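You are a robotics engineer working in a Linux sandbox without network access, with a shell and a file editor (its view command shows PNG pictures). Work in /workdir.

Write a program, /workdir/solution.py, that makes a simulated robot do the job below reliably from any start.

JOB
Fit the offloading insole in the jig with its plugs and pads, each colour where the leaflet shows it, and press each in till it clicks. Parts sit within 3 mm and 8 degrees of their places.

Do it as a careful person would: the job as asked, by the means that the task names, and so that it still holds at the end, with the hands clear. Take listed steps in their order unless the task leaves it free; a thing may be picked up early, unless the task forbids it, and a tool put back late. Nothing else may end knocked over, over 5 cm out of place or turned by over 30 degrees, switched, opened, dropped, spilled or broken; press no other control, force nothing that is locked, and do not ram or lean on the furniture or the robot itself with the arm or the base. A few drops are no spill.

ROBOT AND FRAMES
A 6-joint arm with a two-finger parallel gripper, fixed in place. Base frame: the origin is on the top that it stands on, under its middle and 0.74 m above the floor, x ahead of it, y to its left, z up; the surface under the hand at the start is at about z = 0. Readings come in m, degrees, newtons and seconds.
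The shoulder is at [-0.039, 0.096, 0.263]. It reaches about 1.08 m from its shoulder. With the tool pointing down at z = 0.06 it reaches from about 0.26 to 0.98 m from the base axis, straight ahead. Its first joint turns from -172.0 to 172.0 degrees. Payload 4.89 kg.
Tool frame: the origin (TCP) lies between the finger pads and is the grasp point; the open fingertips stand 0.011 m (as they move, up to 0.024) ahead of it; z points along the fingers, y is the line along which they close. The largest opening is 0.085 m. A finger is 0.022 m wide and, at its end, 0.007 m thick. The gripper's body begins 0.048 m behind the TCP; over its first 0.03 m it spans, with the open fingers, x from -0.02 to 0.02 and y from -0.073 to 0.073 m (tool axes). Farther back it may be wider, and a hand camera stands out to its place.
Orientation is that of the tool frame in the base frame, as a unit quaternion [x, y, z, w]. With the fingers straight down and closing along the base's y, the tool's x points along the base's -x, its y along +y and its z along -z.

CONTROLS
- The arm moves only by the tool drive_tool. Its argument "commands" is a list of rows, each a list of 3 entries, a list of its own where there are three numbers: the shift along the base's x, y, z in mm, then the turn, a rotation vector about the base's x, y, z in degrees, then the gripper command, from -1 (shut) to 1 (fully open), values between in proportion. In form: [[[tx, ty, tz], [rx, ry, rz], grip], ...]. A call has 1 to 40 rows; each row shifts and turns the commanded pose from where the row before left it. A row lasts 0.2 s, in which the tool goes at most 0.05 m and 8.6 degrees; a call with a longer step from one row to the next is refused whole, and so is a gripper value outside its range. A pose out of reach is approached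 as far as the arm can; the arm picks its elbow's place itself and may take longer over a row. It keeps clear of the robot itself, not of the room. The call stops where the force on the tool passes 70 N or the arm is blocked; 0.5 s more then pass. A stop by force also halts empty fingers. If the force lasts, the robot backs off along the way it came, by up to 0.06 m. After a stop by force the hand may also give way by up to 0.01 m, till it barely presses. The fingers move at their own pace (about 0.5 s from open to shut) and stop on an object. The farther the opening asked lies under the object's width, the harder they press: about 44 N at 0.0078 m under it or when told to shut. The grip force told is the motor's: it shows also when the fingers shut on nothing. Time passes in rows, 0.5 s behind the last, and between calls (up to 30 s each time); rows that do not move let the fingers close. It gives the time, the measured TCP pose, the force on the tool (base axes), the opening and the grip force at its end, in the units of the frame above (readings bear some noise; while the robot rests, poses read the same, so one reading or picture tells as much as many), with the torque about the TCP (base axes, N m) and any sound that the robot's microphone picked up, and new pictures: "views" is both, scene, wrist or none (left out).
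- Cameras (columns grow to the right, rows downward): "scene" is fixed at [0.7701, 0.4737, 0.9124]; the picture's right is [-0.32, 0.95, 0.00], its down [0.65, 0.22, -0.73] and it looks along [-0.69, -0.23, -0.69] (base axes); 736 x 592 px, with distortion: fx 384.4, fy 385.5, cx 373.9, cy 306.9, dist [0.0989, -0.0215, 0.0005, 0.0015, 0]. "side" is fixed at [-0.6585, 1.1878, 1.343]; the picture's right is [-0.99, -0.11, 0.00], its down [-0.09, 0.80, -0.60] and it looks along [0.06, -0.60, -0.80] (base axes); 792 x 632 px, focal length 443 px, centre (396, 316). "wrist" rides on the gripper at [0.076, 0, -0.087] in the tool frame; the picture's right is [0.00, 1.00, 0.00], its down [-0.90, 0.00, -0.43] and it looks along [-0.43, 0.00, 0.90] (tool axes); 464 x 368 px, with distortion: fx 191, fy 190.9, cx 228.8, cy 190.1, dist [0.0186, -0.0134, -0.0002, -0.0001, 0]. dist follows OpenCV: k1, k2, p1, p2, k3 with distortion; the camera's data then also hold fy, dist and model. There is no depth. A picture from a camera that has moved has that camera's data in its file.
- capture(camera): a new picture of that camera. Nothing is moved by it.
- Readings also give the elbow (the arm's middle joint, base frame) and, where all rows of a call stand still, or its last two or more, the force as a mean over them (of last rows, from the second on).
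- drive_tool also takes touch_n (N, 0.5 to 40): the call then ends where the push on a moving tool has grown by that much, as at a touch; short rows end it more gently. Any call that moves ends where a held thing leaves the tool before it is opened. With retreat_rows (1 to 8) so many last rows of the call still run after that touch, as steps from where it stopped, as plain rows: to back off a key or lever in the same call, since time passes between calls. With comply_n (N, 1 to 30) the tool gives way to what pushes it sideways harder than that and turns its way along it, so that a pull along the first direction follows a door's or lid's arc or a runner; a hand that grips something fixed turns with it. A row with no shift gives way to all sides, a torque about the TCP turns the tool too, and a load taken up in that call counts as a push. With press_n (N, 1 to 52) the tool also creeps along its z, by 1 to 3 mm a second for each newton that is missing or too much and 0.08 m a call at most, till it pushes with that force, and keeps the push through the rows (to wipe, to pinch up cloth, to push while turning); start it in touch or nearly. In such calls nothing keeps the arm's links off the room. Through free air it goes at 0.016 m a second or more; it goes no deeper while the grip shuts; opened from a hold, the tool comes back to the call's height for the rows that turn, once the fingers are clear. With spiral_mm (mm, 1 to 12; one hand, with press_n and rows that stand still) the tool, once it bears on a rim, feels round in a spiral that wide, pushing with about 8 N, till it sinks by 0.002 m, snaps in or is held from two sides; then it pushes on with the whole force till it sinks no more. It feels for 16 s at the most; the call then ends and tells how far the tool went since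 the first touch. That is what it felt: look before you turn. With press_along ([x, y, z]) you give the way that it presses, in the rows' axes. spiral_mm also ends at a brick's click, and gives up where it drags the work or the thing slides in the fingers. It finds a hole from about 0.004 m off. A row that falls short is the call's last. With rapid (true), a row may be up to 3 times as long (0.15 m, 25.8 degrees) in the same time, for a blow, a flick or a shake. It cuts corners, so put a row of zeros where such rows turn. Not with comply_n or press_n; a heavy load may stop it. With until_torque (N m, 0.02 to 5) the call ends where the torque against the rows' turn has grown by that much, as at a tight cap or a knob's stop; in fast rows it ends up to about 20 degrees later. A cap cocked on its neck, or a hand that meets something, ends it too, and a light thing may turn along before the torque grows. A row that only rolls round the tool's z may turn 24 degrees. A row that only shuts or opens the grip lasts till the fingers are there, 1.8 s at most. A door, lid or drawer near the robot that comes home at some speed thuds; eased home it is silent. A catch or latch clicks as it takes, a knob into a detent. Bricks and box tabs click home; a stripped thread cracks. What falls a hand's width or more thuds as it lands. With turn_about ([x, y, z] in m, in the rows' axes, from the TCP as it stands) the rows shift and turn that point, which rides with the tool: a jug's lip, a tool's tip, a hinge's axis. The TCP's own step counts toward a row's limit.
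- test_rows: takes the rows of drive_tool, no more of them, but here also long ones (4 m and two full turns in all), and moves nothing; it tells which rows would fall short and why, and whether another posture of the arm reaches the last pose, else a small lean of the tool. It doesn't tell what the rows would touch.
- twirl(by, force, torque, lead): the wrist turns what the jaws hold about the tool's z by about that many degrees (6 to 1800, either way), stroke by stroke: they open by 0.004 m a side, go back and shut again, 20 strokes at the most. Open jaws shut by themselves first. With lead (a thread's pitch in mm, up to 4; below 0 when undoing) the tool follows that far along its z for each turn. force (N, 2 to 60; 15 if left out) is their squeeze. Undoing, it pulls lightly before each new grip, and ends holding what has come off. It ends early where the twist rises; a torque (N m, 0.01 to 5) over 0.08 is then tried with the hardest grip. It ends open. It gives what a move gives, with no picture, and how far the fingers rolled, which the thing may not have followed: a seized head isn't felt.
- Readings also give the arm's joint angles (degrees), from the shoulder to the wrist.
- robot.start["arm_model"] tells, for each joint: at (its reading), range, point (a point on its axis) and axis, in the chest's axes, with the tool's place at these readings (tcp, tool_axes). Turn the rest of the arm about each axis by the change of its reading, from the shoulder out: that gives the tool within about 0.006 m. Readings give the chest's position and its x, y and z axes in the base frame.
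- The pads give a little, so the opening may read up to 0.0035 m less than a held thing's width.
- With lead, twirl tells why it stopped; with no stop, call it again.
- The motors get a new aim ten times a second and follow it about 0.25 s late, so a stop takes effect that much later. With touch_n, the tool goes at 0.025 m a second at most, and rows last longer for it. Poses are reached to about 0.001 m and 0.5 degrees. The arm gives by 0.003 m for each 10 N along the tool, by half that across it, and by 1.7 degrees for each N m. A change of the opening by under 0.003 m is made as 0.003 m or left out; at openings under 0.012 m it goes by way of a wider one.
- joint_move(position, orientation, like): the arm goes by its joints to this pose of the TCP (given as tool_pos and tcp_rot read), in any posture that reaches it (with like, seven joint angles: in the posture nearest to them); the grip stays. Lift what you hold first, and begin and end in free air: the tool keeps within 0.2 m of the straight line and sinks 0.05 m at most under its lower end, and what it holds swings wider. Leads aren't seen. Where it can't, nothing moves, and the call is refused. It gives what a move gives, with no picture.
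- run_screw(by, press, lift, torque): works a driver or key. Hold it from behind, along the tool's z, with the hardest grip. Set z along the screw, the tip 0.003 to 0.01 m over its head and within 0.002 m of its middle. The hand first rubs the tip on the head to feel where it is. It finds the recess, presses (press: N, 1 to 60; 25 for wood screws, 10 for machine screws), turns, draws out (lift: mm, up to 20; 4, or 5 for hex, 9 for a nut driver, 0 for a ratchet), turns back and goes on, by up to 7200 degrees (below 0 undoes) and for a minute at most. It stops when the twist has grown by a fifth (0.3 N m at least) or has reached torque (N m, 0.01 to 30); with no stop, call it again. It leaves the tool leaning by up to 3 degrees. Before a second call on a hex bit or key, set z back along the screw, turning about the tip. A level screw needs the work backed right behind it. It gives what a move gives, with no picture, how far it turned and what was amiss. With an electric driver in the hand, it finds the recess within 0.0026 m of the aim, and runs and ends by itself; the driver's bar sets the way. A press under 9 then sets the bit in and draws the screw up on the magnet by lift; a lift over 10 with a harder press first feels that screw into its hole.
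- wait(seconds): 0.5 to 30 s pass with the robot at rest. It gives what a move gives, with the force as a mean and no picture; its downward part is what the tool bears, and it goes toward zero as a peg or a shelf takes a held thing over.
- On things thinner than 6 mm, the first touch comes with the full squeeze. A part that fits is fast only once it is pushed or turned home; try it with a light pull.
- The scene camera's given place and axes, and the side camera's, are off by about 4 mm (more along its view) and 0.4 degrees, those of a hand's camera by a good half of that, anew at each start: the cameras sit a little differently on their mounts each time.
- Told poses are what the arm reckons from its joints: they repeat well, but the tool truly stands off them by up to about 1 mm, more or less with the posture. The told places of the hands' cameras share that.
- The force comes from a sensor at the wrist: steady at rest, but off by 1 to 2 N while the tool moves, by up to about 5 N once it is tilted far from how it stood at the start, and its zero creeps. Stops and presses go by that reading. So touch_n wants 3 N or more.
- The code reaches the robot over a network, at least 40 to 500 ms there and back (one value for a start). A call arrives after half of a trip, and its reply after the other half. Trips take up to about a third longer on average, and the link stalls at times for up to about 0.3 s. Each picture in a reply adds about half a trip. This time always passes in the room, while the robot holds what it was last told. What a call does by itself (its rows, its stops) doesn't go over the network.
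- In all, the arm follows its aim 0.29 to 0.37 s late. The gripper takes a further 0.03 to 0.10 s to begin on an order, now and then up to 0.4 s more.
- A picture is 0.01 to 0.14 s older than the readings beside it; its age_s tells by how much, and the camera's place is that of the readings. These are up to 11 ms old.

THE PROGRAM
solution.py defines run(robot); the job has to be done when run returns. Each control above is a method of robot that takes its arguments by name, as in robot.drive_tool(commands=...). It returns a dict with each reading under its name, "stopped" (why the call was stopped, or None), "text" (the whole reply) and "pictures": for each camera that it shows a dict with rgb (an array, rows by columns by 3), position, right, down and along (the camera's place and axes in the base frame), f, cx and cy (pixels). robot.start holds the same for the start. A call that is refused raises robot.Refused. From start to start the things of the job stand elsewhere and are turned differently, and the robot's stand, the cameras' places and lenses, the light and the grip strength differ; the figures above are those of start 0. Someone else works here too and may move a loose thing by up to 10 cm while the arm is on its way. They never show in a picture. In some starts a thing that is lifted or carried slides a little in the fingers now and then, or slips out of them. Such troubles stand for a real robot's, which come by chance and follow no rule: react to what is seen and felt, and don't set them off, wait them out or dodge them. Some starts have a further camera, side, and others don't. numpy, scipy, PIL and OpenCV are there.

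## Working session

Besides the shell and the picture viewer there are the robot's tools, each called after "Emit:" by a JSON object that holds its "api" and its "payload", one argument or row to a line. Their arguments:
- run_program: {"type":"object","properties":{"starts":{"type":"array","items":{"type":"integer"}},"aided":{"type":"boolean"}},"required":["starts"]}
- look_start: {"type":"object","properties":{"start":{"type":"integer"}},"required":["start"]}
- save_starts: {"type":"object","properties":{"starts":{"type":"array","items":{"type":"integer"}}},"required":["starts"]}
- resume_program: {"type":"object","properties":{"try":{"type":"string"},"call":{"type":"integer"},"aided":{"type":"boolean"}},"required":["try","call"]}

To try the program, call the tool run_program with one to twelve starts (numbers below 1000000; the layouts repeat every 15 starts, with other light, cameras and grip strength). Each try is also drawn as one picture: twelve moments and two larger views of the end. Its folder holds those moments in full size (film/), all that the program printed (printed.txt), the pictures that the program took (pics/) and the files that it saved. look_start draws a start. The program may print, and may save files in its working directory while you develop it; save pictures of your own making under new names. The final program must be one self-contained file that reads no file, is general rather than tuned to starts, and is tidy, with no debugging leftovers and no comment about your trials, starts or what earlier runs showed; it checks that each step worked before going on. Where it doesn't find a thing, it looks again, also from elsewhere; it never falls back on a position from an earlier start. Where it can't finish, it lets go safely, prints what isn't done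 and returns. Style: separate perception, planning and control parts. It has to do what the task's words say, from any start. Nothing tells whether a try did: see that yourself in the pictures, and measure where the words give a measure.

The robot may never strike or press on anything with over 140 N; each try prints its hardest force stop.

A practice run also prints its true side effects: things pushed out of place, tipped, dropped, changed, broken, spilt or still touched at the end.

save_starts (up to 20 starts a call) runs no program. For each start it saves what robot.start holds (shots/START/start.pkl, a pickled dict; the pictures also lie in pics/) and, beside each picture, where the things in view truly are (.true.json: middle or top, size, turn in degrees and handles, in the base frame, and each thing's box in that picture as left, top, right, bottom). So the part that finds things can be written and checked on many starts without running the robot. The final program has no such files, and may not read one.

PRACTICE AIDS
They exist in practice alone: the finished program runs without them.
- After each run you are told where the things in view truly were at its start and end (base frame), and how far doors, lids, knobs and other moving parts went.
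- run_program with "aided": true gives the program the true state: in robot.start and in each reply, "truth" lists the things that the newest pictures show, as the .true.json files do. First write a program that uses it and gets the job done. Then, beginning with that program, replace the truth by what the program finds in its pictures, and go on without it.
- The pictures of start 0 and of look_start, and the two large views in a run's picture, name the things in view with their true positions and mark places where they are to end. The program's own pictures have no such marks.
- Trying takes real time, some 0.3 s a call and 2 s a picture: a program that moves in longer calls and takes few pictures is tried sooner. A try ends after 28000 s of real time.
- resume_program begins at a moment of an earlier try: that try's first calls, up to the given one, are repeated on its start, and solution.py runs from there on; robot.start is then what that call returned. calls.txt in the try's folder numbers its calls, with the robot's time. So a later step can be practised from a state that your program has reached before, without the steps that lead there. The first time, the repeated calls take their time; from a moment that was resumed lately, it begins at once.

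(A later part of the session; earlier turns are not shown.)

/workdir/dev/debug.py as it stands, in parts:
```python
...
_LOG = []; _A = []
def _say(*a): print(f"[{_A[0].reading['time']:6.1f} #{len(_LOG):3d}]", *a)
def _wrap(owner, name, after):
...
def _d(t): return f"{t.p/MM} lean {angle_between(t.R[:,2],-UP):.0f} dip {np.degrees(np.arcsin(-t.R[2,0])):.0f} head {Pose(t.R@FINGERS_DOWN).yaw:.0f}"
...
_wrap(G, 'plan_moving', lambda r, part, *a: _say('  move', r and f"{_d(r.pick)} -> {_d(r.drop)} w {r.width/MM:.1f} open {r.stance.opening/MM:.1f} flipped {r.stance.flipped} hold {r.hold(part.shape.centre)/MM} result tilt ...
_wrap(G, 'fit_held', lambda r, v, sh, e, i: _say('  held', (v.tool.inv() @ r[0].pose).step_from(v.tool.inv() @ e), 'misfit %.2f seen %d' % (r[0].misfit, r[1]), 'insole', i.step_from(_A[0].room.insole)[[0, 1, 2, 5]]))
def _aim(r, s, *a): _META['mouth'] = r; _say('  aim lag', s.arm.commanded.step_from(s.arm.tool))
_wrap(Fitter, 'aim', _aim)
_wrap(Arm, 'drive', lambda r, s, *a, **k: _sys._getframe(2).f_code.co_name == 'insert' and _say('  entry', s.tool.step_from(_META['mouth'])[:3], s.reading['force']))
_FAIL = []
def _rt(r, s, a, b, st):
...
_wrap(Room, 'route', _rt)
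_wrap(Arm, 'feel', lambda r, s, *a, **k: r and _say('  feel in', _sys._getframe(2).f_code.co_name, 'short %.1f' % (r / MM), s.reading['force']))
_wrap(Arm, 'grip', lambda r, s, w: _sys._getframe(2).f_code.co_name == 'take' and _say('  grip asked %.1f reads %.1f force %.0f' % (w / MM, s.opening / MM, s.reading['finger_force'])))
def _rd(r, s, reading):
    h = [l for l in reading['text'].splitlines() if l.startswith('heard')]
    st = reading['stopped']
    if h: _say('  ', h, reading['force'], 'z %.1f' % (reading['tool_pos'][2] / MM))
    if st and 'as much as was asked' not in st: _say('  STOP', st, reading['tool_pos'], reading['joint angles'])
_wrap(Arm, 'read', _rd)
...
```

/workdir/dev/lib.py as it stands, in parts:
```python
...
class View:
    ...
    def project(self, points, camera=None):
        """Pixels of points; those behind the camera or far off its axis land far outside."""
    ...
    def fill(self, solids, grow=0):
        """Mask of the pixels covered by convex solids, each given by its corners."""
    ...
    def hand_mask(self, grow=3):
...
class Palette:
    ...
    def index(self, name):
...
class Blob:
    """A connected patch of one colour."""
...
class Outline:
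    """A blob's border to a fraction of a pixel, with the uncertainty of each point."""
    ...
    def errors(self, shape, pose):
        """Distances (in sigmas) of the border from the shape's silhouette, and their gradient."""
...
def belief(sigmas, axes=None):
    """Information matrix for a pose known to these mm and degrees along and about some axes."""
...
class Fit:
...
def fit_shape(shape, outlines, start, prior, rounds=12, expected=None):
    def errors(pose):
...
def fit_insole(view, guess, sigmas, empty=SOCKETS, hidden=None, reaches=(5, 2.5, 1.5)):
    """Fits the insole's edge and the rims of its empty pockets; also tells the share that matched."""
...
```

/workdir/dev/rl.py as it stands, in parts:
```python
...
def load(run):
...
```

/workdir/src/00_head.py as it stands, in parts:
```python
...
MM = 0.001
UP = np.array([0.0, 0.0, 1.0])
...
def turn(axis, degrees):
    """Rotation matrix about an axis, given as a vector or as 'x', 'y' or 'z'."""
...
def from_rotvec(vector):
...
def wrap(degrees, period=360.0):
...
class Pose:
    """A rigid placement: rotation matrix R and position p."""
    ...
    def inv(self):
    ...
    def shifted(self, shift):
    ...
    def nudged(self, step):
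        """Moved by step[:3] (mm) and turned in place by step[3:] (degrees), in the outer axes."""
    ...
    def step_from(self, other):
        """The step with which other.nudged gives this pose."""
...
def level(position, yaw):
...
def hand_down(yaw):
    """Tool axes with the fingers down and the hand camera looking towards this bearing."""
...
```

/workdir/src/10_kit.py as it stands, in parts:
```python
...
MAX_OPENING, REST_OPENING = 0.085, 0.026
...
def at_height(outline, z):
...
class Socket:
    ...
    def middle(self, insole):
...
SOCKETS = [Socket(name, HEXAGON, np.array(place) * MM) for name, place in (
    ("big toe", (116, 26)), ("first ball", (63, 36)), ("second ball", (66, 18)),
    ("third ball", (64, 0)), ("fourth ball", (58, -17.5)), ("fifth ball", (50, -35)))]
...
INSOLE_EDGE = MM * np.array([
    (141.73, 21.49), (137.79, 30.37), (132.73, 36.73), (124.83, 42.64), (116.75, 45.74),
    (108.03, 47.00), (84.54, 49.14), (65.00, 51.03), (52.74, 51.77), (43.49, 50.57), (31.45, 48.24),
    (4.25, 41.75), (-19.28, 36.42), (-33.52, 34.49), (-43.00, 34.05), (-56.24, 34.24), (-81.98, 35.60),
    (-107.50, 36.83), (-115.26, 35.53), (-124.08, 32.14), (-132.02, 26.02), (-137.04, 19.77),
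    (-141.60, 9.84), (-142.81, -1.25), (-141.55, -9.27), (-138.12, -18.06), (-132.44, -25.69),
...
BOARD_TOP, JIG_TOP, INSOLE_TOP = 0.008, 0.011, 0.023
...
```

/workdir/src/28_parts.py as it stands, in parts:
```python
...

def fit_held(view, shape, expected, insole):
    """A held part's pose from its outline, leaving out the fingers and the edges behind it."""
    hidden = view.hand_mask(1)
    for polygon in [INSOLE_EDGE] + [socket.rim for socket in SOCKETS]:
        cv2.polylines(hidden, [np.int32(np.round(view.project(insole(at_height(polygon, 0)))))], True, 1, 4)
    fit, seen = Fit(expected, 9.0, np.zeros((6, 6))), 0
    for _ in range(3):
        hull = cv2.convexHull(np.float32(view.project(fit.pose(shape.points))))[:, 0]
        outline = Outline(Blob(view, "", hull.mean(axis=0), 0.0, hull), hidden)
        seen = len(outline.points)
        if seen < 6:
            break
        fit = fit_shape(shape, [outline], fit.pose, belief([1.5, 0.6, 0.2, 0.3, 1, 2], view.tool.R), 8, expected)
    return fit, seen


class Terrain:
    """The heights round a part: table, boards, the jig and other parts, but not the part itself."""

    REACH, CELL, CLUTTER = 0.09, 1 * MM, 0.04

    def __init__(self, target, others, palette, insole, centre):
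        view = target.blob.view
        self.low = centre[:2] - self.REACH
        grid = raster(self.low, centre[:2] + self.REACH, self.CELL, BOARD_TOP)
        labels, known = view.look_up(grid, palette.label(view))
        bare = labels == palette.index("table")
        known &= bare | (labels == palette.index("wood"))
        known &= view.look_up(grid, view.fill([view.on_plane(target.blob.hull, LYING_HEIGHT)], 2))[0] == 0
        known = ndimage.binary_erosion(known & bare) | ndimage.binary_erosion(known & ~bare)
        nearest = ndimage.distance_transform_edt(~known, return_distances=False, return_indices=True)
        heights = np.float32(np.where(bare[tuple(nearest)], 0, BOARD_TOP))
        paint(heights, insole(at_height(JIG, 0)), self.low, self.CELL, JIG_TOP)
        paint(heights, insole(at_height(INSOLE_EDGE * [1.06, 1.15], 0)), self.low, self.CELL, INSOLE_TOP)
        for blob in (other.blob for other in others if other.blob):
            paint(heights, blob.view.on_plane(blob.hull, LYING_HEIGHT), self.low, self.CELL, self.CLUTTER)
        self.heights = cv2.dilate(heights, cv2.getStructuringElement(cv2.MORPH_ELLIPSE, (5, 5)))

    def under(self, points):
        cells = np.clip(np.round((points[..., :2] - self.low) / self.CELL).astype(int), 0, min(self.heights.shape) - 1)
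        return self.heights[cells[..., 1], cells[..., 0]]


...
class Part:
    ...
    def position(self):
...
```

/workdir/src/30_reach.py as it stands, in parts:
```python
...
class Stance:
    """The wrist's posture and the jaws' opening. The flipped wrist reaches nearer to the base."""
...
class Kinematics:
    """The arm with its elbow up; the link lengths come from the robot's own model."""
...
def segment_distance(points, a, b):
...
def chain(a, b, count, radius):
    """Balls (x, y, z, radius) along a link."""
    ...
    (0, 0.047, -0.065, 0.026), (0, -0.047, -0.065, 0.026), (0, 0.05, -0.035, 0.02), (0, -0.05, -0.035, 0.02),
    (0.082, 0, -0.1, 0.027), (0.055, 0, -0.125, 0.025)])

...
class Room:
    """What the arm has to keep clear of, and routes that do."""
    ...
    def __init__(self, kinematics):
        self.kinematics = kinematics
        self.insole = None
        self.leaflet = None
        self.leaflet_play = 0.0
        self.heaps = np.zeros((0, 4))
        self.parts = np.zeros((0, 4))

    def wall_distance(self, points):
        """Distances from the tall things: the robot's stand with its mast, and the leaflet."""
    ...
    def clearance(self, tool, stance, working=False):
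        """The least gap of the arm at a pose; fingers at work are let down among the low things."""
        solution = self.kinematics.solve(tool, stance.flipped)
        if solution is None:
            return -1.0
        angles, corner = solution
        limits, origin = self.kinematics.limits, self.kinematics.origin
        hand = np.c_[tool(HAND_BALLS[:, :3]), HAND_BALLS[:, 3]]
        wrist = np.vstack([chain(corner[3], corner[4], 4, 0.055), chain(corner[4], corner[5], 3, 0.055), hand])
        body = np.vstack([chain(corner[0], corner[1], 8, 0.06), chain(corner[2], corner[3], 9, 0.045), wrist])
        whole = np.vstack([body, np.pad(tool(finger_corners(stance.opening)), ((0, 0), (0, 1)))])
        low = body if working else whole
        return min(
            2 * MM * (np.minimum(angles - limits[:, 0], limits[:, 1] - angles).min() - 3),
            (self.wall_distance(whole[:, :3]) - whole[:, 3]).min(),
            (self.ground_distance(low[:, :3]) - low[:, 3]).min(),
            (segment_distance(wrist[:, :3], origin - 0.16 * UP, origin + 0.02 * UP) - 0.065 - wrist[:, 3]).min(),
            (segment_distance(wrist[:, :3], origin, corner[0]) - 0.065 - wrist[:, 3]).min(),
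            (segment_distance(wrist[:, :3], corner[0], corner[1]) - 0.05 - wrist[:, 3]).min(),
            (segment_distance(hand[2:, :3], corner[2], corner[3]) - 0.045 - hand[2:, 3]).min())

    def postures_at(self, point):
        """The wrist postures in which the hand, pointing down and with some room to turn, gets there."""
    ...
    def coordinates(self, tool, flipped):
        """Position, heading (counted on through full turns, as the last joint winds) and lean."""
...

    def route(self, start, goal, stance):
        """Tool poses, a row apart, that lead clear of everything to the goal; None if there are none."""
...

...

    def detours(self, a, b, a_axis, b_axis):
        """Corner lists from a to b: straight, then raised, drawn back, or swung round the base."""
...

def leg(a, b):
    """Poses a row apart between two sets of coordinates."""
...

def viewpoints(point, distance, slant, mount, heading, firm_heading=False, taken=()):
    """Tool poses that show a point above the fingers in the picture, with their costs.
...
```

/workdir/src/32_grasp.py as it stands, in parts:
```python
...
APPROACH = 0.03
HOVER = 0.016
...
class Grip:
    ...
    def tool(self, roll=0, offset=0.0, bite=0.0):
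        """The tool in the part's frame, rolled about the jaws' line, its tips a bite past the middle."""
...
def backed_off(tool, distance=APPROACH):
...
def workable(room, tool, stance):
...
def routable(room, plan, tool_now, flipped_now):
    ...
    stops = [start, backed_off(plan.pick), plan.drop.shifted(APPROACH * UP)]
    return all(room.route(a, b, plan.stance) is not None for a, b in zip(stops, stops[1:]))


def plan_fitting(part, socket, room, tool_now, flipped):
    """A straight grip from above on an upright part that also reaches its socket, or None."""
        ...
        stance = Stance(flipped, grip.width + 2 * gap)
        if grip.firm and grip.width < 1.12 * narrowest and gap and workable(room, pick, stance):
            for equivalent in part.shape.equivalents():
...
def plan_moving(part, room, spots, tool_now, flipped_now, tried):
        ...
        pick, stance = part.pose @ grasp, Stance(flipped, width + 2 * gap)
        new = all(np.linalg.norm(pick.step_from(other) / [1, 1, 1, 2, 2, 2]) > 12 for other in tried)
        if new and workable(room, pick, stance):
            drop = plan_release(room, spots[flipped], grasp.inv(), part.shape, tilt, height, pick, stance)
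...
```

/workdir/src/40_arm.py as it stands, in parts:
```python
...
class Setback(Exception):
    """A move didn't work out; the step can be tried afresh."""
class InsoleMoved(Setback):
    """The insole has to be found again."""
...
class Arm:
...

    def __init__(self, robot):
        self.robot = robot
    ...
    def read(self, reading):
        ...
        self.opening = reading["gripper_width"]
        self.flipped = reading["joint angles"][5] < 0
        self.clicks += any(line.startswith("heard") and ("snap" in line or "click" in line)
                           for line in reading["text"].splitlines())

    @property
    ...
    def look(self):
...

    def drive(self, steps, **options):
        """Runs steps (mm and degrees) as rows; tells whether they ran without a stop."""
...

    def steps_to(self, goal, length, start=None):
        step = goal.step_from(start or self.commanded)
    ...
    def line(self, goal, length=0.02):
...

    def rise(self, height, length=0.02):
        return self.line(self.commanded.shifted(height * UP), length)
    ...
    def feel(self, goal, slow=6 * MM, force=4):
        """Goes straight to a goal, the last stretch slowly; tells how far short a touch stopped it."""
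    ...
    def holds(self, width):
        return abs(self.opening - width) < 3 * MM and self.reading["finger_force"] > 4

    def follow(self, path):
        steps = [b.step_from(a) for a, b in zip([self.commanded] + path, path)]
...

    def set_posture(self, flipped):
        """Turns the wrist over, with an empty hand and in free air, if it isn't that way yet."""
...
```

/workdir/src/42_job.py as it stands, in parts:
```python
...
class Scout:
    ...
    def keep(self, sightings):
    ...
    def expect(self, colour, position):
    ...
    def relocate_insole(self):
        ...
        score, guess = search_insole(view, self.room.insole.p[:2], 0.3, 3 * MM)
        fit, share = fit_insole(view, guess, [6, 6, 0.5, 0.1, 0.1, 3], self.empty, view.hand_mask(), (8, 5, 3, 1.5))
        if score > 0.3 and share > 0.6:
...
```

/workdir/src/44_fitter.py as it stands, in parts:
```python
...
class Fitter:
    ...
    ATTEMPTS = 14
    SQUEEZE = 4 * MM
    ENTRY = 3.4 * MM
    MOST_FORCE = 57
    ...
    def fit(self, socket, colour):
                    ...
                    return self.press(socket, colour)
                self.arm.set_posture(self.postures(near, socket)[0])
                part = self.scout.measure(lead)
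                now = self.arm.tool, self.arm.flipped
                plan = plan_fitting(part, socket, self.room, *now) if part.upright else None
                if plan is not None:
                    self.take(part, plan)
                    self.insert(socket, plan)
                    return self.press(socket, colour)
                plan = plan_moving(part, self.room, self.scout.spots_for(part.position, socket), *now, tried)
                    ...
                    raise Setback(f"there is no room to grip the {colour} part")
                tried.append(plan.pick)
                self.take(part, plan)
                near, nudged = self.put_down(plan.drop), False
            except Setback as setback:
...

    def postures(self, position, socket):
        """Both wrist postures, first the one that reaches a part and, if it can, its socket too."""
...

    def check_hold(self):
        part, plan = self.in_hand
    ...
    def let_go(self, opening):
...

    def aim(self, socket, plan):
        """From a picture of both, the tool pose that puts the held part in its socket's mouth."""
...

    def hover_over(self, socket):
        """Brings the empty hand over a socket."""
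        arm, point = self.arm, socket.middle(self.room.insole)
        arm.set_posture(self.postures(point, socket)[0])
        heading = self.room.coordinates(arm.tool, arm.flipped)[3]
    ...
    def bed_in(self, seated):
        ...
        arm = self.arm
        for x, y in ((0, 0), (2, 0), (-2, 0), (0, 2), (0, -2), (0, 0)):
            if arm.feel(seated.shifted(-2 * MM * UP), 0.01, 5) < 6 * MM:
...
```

View /workdir/pics/v.png

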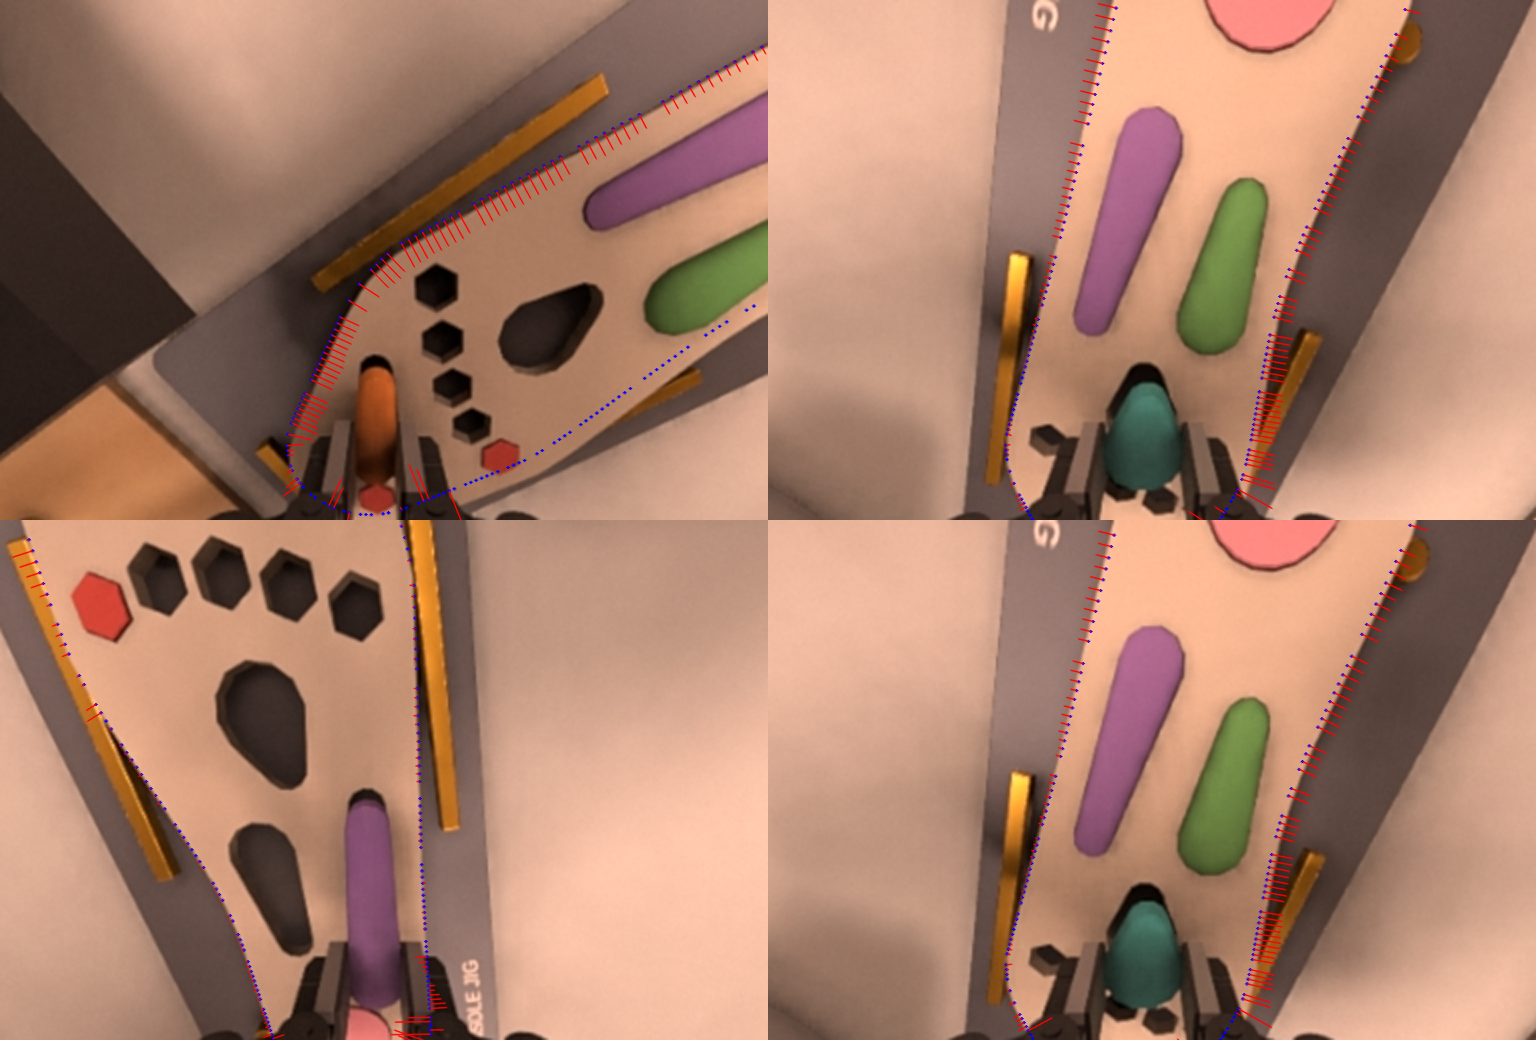

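```bash
cd /workdir
python - <<'E'
def edit(p):
    global s,P; P=p; s=open(p).read()
def save(): open(P,'w').write(s)
def sub(a,b):
    global s
    assert a in s,(P,a); s=s.replace(a,b,1)
def cut(a,b,new):
    global s
    i=s.index(a); j=s.index(b,i) if b else len(s); s=s[:i]+new+s[j:]
edit('/workdir/src/30_reach.py')
sub("(0.082, 0, -0.1, 0.027), (0.055, 0, -0.125, 0.025)])","(0.082, 0, -0.1, 0.027), (0.055, 0, -0.125, 0.025)])")
sub('''            (segment_distance(wrist[:, :3], origin - 0.16 * UP, origin + 0.02 * UP) - 0.065 - wrist[:, 3]).min(),
''','''            (segment_distance(wrist[:, :3], *column) - 0.065 - wrist[:, 3]).min(),
            (segment_distance(hand[:, :3], *column) - 0.085 - hand[:, 3]).min(),
''')
sub('''        low = body if working else whole
''','''        low, column = body if working else whole, (origin - 0.16 * UP, origin + 0.02 * UP)
''')
cut('    def route(self','    def detours','''    def routes(self, start, goal, stance):
        """Lists of tool poses, a row apart, that lead clear of everything to the goal; plain ones first."""
        a, b = self.coordinates(start, stance.flipped), self.coordinates(goal, stance.flipped)
        ends = [(pose.p, max(self.clearance(pose, stance), -0.02) - 2 * MM) for pose in (start, goal)]

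        def clear(coordinates):
            pose = pose_at(coordinates)
            need = min(self.MARGIN, *(gap + 0.15 * np.linalg.norm(pose.p - end) for end, gap in ends))
            return self.clearance(pose, stance) > need

        plain = itertools.islice(self.detours(a, b, start.R[:, 2], goal.R[:, 2]), 25)
        for corners in itertools.chain(plain, (self.explore(a, b, clear) for _ in range(3))):
            if corners is None:
                return
            path = [point for first, second in zip(corners, corners[1:]) for point in leg(first, second)]
            if all(map(clear, path[::3])) and all(map(clear, path)):
                yield [pose_at(point) for point in path]

    def explore(self, a, b, clear):
        """Corners from a to b, found by growing a random tree from each end till they meet; or None."""
        trees = [[[a]], [[b]]]

        def grow(tree, aim):
            branch = min(tree, key=lambda corners: np.linalg.norm((corners[-1] - aim) / ROW))
            reached = list(itertools.takewhile(clear, leg(branch[-1], aim)))
            if reached:
                tree.append(branch + reached[-1:])
            return branch + reached[-1:]

        for attempt in range(400):
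            one, other = trees[attempt % 2], trees[1 - attempt % 2]
            aim = one[self.random.integers(len(one))][-1] + self.random.normal(size=6) * [0.08, 0.08, 0.06, 30, 10, 10]
            aim[2], aim[4:] = np.clip(aim[2], self.TRAVEL_HEIGHT, 0.4), np.clip(aim[4:], -40, 40)
            out = grow(one, aim)
            back = grow(other, out[-1])
            if np.allclose(out[-1], back[-1]):
                return straightened((out + back[-2::-1])[::-1 if attempt % 2 else 1], clear)
        return None

''')
sub("        plain = itertools.islice(self.detours(a, b, start.R[:, 2], goal.R[:, 2]), 25)\n","        plain = self.detours(a, b, start.R[:, 2], goal.R[:, 2])\n")
sub('''        self.parts = np.zeros((0, 4))
''','''        self.parts = np.zeros((0, 4))
        self.random = np.random.default_rng(1)
''')
cut('def leg(a, b)','def viewpoints','''ROW = np.array([0.04, 0.04, 0.04, 7.5, 7.5, 7.5])


def pose_at(coordinates):
    return Pose(from_rotvec([*coordinates[4:], 0]) @ hand_down(coordinates[3]), coordinates[:3])


def leg(a, b):
    """Coordinates a row apart from a to b."""
    d = (b - a) / ROW
    rows = max(np.linalg.norm(d[:3]), abs(d[3]) + np.hypot(d[4], d[5]))
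    return np.linspace(a, b, int(np.ceil(rows - 1e-3)) + 1)[1:]


def straightened(corners, clear):
    """The corners without those that a clear straight leg cuts off."""
    kept = [0]
    while kept[-1] < len(corners) - 1:
        onward = range(len(corners) - 1, kept[-1] + 1, -1)
        kept.append(next((k for k in onward if all(map(clear, leg(corners[kept[-1]], corners[k])))), kept[-1] + 1))
    return [corners[k] for k in kept]


''')
save()
edit('/workdir/src/32_grasp.py')
sub("return all(room.route(a, b, plan.stance) is not None for a, b in zip(stops, stops[1:]))","return all(next(room.routes(a, b, plan.stance), None) is not None for a, b in zip(stops, stops[1:]))")
sub("def plan_fitting(part, socket, room, tool_now, flipped):",'''def untried(pick, tried):
    return all(np.linalg.norm(pick.step_from(other) / [1, 1, 1, 2, 2, 2]) > 12 for other in tried)


def plan_fitting(part, socket, room, tool_now, flipped, tried):''')
sub("if grip.firm and grip.width < 1.12 * narrowest and gap and workable(room, pick, stance):","if grip.firm and grip.width < 1.12 * narrowest and gap and untried(pick, tried) and workable(room, pick, stance):")
sub('''        new = all(np.linalg.norm(pick.step_from(other) / [1, 1, 1, 2, 2, 2]) > 12 for other in tried)
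        if new and workable''','''        if untried(pick, tried) and workable''')
save()

edit('/workdir/src/40_arm.py')
sub('''        self.flipped = reading["joint angles"][5] < 0
''','''        self.flipped = reading["joint angles"][5] < 0
        self.halted = reading["stopped"] or next(
            (line for line in reading["text"].splitlines() if line.startswith("out of reach")), None)
''')
cut('    def drive(self','    def steps_to','''    def rows(self, steps):
        grip = float(np.clip(2 * self.asked / MAX_OPENING - 1, -1, 1))
        return [[list(map(float, step[:3])), list(map(float, step[3:])), grip] for step in steps]

    def drive(self, steps, **options):
        """Runs steps (mm and degrees) as rows; tells whether they ran to their end."""
        for first in range(0, len(steps), 40):
            self.read(self.robot.drive_tool(commands=self.rows(steps[first:first + 40]), **options))
            if self.halted:
                self.commanded = self.tool
                return False
        self.commanded = functools.reduce(Pose.nudged, steps, self.commanded)
        if np.linalg.norm(self.reading["force"]) < 3.5:
            self.commanded = self.tool.nudged(np.clip(self.commanded.step_from(self.tool), -self.TRAIL, self.TRAIL))
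        return True

''')
sub('''    def __init__(self, robot):''','''    TRAIL = np.array([0.55, 0.55, 0.55, 0.3, 0.3, 0.3])

    def __init__(self, robot):''')
sub('''    def rise(self''','''    def line_up(self, goal):
        """Goes to a goal close by and corrects what the tool is then off sideways."""
        self.line(goal, 6 * MM)
        for _ in range(2):
            error = goal.step_from(self.tool) * [1, 1, 0, 0, 0, 0]
            if np.abs(error).max() > 0.55:
                self.drive([0.8 * error * (np.abs(error) > 0.55)])

    def rise(self''')
sub('''        return abs(self.opening - width) < 3 * MM and self.reading["finger_force"] > 4''','''        return -4 * MM < self.opening - width < 3 * MM and self.reading["finger_force"] > 4''')
cut('    def follow(self','    def set_posture','''    def steps_along(self, path):
        return [b.step_from(a) for a, b in zip([self.commanded] + path, path)]

    def accepts(self, path):
        """Whether the robot itself, which is stricter about its own body, can follow a path."""
        if all(np.linalg.norm((pose.p - self.room.kinematics.origin)[:2]) > 0.3 for pose in path):
            return True
        steps = self.steps_along(path[::-(len(path) // 40 + 1)][::-1])
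        return "every row is in reach" in self.robot.test_rows(commands=self.rows(steps))["text"]

    def go(self, goal, opening=None):
        """Goes by a clear route, with the jaws as they are or set to an opening on the way."""
        self.asked = self.asked if opening is None else opening
        routes = self.room.routes(self.commanded, goal, Stance(self.flipped, max(self.asked, self.opening)))
        path = next(filter(self.accepts, routes), None)
        if path is None:
            raise Setback("there is no clear route")
        if not self.drive(self.steps_along(path) or [np.zeros(6)]):
            raise Setback(f"the arm didn't get there ({self.halted})")

''')
save()

edit('/workdir/src/28_parts.py')
cut('def fit_held','class Terrain','''def rim_mask(view, insole):
    """The pixels on or next to the insole's edge and the rims of its pockets."""
    mask = view.fill([])
    for polygon in [INSOLE_EDGE] + [socket.rim for socket in SOCKETS]:
        cv2.polylines(mask, [np.int32(np.round(view.project(insole(at_height(polygon, 0)))))], True, 1, 4)
    return mask


def fit_held(view, shape, hold, clutter=0):
    """A held part's pose in the tool's frame from its outline, or None if it isn't about as expected."""
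    hidden, expected = view.hand_mask(1) | clutter, view.tool @ hold
    prior = belief([1.2, 0.5, 0.2, 0.2, 0.4, 2.5], view.tool.R)
    best, most = None, 5
    for shift in (0, -1.5 * MM, 1.5 * MM):
        pose, matched = expected.shifted(shift * view.tool.R[:, 0]), 0
        for _ in range(3):
            hull = cv2.convexHull(np.float32(view.project(pose(shape.points))))[:, 0]
            outline = Outline(Blob(view, "", hull.mean(axis=0), 0.0, hull), hidden)
            if len(outline.points) <= 5:
                break
            pose = fit_shape(shape, [outline], pose, prior, 8, expected).pose
            error, slope = outline.errors(shape, pose)
            endways = np.abs(slope[:, :3] @ view.tool.R[:, 0]) > np.abs(slope[:, :3] @ view.tool.R[:, 1]) / 2
            matched = np.sum(endways & (np.abs(error * outline.sigma) < 0.6))
        if matched > most:
            best, most = view.tool.inv() @ pose, matched + 2
    return best


''')
save()

edit('/workdir/src/44_fitter.py')
sub("    SQUEEZE = 4 * MM\n    ENTRY = 3.4 * MM","    SQUEEZE = 7 * MM\n    ENTRY = 2.9 * MM")
sub("plan_fitting(part, socket, self.room, *now) if","plan_fitting(part, socket, self.room, *now, tried) if")
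sub('''                    self.take(part, plan)
                    self.insert(socket, plan)
''','''                    self.take(part, plan, tried)
                    self.insert(socket, plan)
''')
sub('''                tried.append(plan.pick)
                self.take(part, plan)
''','''                self.take(part, plan, tried)
''')
cut('    def postures(self','    def check_hold','''    def posture(self, position, socket):
        """Whether to flip the wrist so as to reach a part and, if it can be, its socket too."""
        at_part, at_socket = (self.room.postures_at(p) for p in (position, socket.middle(self.room.insole)))
        if not at_part:
            return bool(np.linalg.norm(position[:2]) < 0.5)
        return min(at_part, key=lambda flipped: (flipped not in at_socket, flipped != self.arm.flipped))

    def take(self, part, plan, tried):
        """Grips a part and lifts it; a pick that fails is noted as tried."""
        arm = self.arm
        tried.append(plan.pick)
        self.scout.expect(part.colour, part.position)
        arm.set_posture(plan.stance.flipped)
        arm.go(backed_off(plan.pick), plan.stance.opening)
        if arm.feel(plan.pick, force=5) < 2.5 * MM:
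            arm.grip(plan.width - self.SQUEEZE)
        if not arm.holds(plan.width):
            arm.grip(plan.stance.opening)
            arm.line(backed_off(plan.pick))
            raise Setback(f"the {part.colour} part wasn't gripped")
        tried.pop()
        self.scout.keep(self.scout.sightings[:-1])
        self.in_hand = (part, plan)
        plan.hold = plan.hold.shifted(arm.tool.inv()(plan.pick.p) * [1, 0, 1])
        arm.line(backed_off(plan.pick), 0.01)
        self.check_hold()

''')
sub("self.arm.set_posture(self.postures(near, socket)[0])","self.arm.set_posture(self.posture(near, socket))")
sub("arm.set_posture(self.postures(point, socket)[0])","arm.set_posture(self.posture(point, socket))")
cut('    def aim(self','    def hover_over','''    def measure_hold(self, view, leeway, clutter=0):
        """Refines the held part's pose in the hand from a picture."""
        part, plan = self.in_hand
        hold = fit_held(view, part.shape, plan.hold, clutter)
        if hold is None or abs(hold.p[0] - plan.hold.p[0]) > leeway:
            raise Setback("the part has shifted in the fingers")
        plan.hold = hold

    def aim(self, socket, plan):
        """From a picture of both, the tool pose that puts the held part in its socket's mouth."""
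        view, shape = self.arm.look(), socket.shape
        hidden = view.hand_mask() | view.fill([(view.tool @ plan.hold)(shape.points)], 5)
        insole, share = fit_insole(view, self.room.insole, [1.5, 1.5, 0.4, 0.1, 0.1, 0.3], self.scout.empty, hidden)
        if share < 0.6:
            raise InsoleMoved("the insole isn't where it was")
        before = plan.hold
        self.measure_hold(view, 1.2 * MM, rim_mask(view, insole.pose))
        held, mouth = view.tool @ before.nudged(plan.hold.step_from(before) / 2), socket.mouth(insole.pose)
        spin = turn("z", wrap(mouth.yaw - held.yaw, 360 / shape.symmetry))
        return Pose(spin @ view.tool.R, mouth.p + spin @ (view.tool.p - held.p))

    def insert(self, socket, plan):
        """Lowers the held part into the mouth of its pocket, feeling round if need be, and lets go."""
        arm = self.arm
        self.measure_hold(arm.look(), 1.8 * MM)
        arm.go(plan.drop.shifted(APPROACH * UP))
        arm.line(plan.drop.shifted(HOVER * UP - 3 * MM * plan.drop.R[:, 0]), 0.008)
        self.check_hold()
        mouth, rest = self.aim(socket, plan), arm.upward_force
        arm.line_up(mouth.shifted(3 * MM * UP))
        arm.drive([np.r_[0, 0, (mouth.p[2] - self.ENTRY - arm.commanded.p[2]) / MM / 4, 0, 0, 0]] * 4)
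        if mouth.p[2] - arm.tool.p[2] < 1.8 * MM or arm.upward_force - rest > 2.5:
            arm.rise(mouth.p[2] + MM - arm.commanded.p[2])
            arm.drive([np.zeros(6)] * 2, press_n=8, spiral_mm=3)
        self.check_hold()
        if mouth.p[2] - arm.tool.p[2] < 1.8 * MM:
            arm.rise(HOVER)
            raise Setback("the part doesn't enter its pocket")
        self.let_go(plan.width + 6 * MM)
        arm.rise(socket.shape.height + 8 * MM, 0.008)

''')
sub("for x, y in ((0, 0), (2, 0), (-2, 0), (0, 2), (0, -2), (0, 0)):","for x, y in ((3, 0), (-3, 0), (0, 3), (0, -3), (0, 0)):")
save()
edit('/workdir/src/42_job.py')
sub("[6, 6, 0.5, 0.1, 0.1, 3]","[6, 6, 1.5, 1, 0.5, 3]")
save()
edit('/workdir/dev/debug.py')
cut("_wrap(G, 'fit_held'","def _aim","""_wrap(G, 'fit_held', lambda r, v, sh, h, *a: (_say('  held', r and r.step_from(h)), _LOG[-1].update(hold=(h.R, h.p))))
_wrap(G, 'fit_insole', lambda r, v, g, *a, **k: _sys._getframe(2).f_code.co_name in ('aim', 'relocate_insole') and _say('  insole', r[0].pose.step_from(_A[0].room.insole), 'share %.2f' % r[1]))
""")
sub("_say('  aim lag', s.arm.commanded.step_from(s.arm.tool))","None")
sub("s.reading['force']))\n_FAIL","s.reading['force'], k or ''))\n_FAIL")
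cut("_FAIL = []","_wrap(Arm, 'feel'","""_wrap(Room, 'explore', lambda r, s, a, b, c: _say('  explore', r and len(r), a, b))
_wrap(Arm, 'accepts', lambda r, s, p: r or _say('  refused', _d(p[-1])))
""")
sub("    st = reading['stopped']","    st = s.halted")
sub("'as much as was asked' not in st","'as much as was asked' not in st and 'sank and' not in st")
sub("_say('  STOP', st,","_say('  STOP', st[:150],")
save()
E
dev/build.sh; cat > dev/t5.py <<'E'
from rl import *
import time
st=pickle.load(open('shots/0/start.pkl','rb'))
room=Room(Kinematics(st))
ins=level([.222,.23,.023],-90); room.insole=ins; room.leaflet=ins@Pose(p=[.01,.21,-INSOLE_TOP])
T=lambda p,h,d:Pose(hand_down(h)@turn('y',-d),np.array(p)*MM)
for a,b in [(T([198.56,-57.71,63.6],-22,-20),T([129.66,394.02,180],150,0)),(T([365.07,89.49,221.95],0,45),T([258.99,-69.49,224.04],-90,0)),(T([228.68,-241.18,224.26],-120,0),T([261.08,360.54,201.39],-90,-15)),(T([214.5,25.6,76.1],157,15),T([293.72,13.03,55.71],60,30))]:
    t=time.time(); r=next(room.routes(a,b,Stance(True)),None); print(room.clearance(a,Stance(True)),room.clearance(b,Stance(True)),r and len(r),time.time()-t)
for s in SOCKETS: print(s.name,room.postures_at(s.middle(ins)),end='; ')
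p=SOCKETS[9].middle(ins)
print([(y,round(1000*min(room.clearance(Pose(hand_down(y),[*p[:2],z]),Stance(True),working=True) for z in (.045,.08)))) for y in range(0,360,15)])
E
python dev/t5.py
```

```text
-0.004896989801437785 0.019226065439088644 36 0.046950578689575195
0.016893739106741804 0.01325497445232014 45 0.13937020301818848
0.014294984481707218 0.032594981876791794 18 0.09334945678710938
0.030215266332231257 0.014352746207400534 18 0.011505126953125
big toe [True]; first ball [True]; second ball [True]; third ball [True]; fourth ball [True]; fifth ball [True]; heel [False, True]; side wedge [False, True]; arch [False, True]; toe bar [True]; forefoot dome [True]; [(0, -13), (15, 11), (30, 15), (45, 12), (60, 16), (75, 4), (90, -5), (105, -7), (120, -3), (135, 4), (150, 13), (165, 24), (180, 29), (195, 29), (210, 29), (225, 28), (240, 16), (255, 4), (270, -5), (285, -7), (300, -3), (315, 4), (330, 13), (345, 17)]
```

```bash
cd /workdir && wc -l src/*.py && ls runs 2>/dev/null | tail; ls
```

```text
  107 src/00_head.py
  139 src/10_kit.py
  126 src/20_see.py
  130 src/22_fit.py
  108 src/24_insole.py
   59 src/26_leaflet.py
  246 src/28_parts.py
  270 src/30_reach.py
  172 src/32_grasp.py
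  173 src/40_arm.py
  209 src/42_job.py
  220 src/44_fitter.py
 1959 total
004_start10
006_start14
007_start4
008_start4
009_start4
010_start0
010_start8
011_start0
012_start8
013_start0
__pycache__
dev
pics
runs
shots
solution.py
src
start0
tab.py
```

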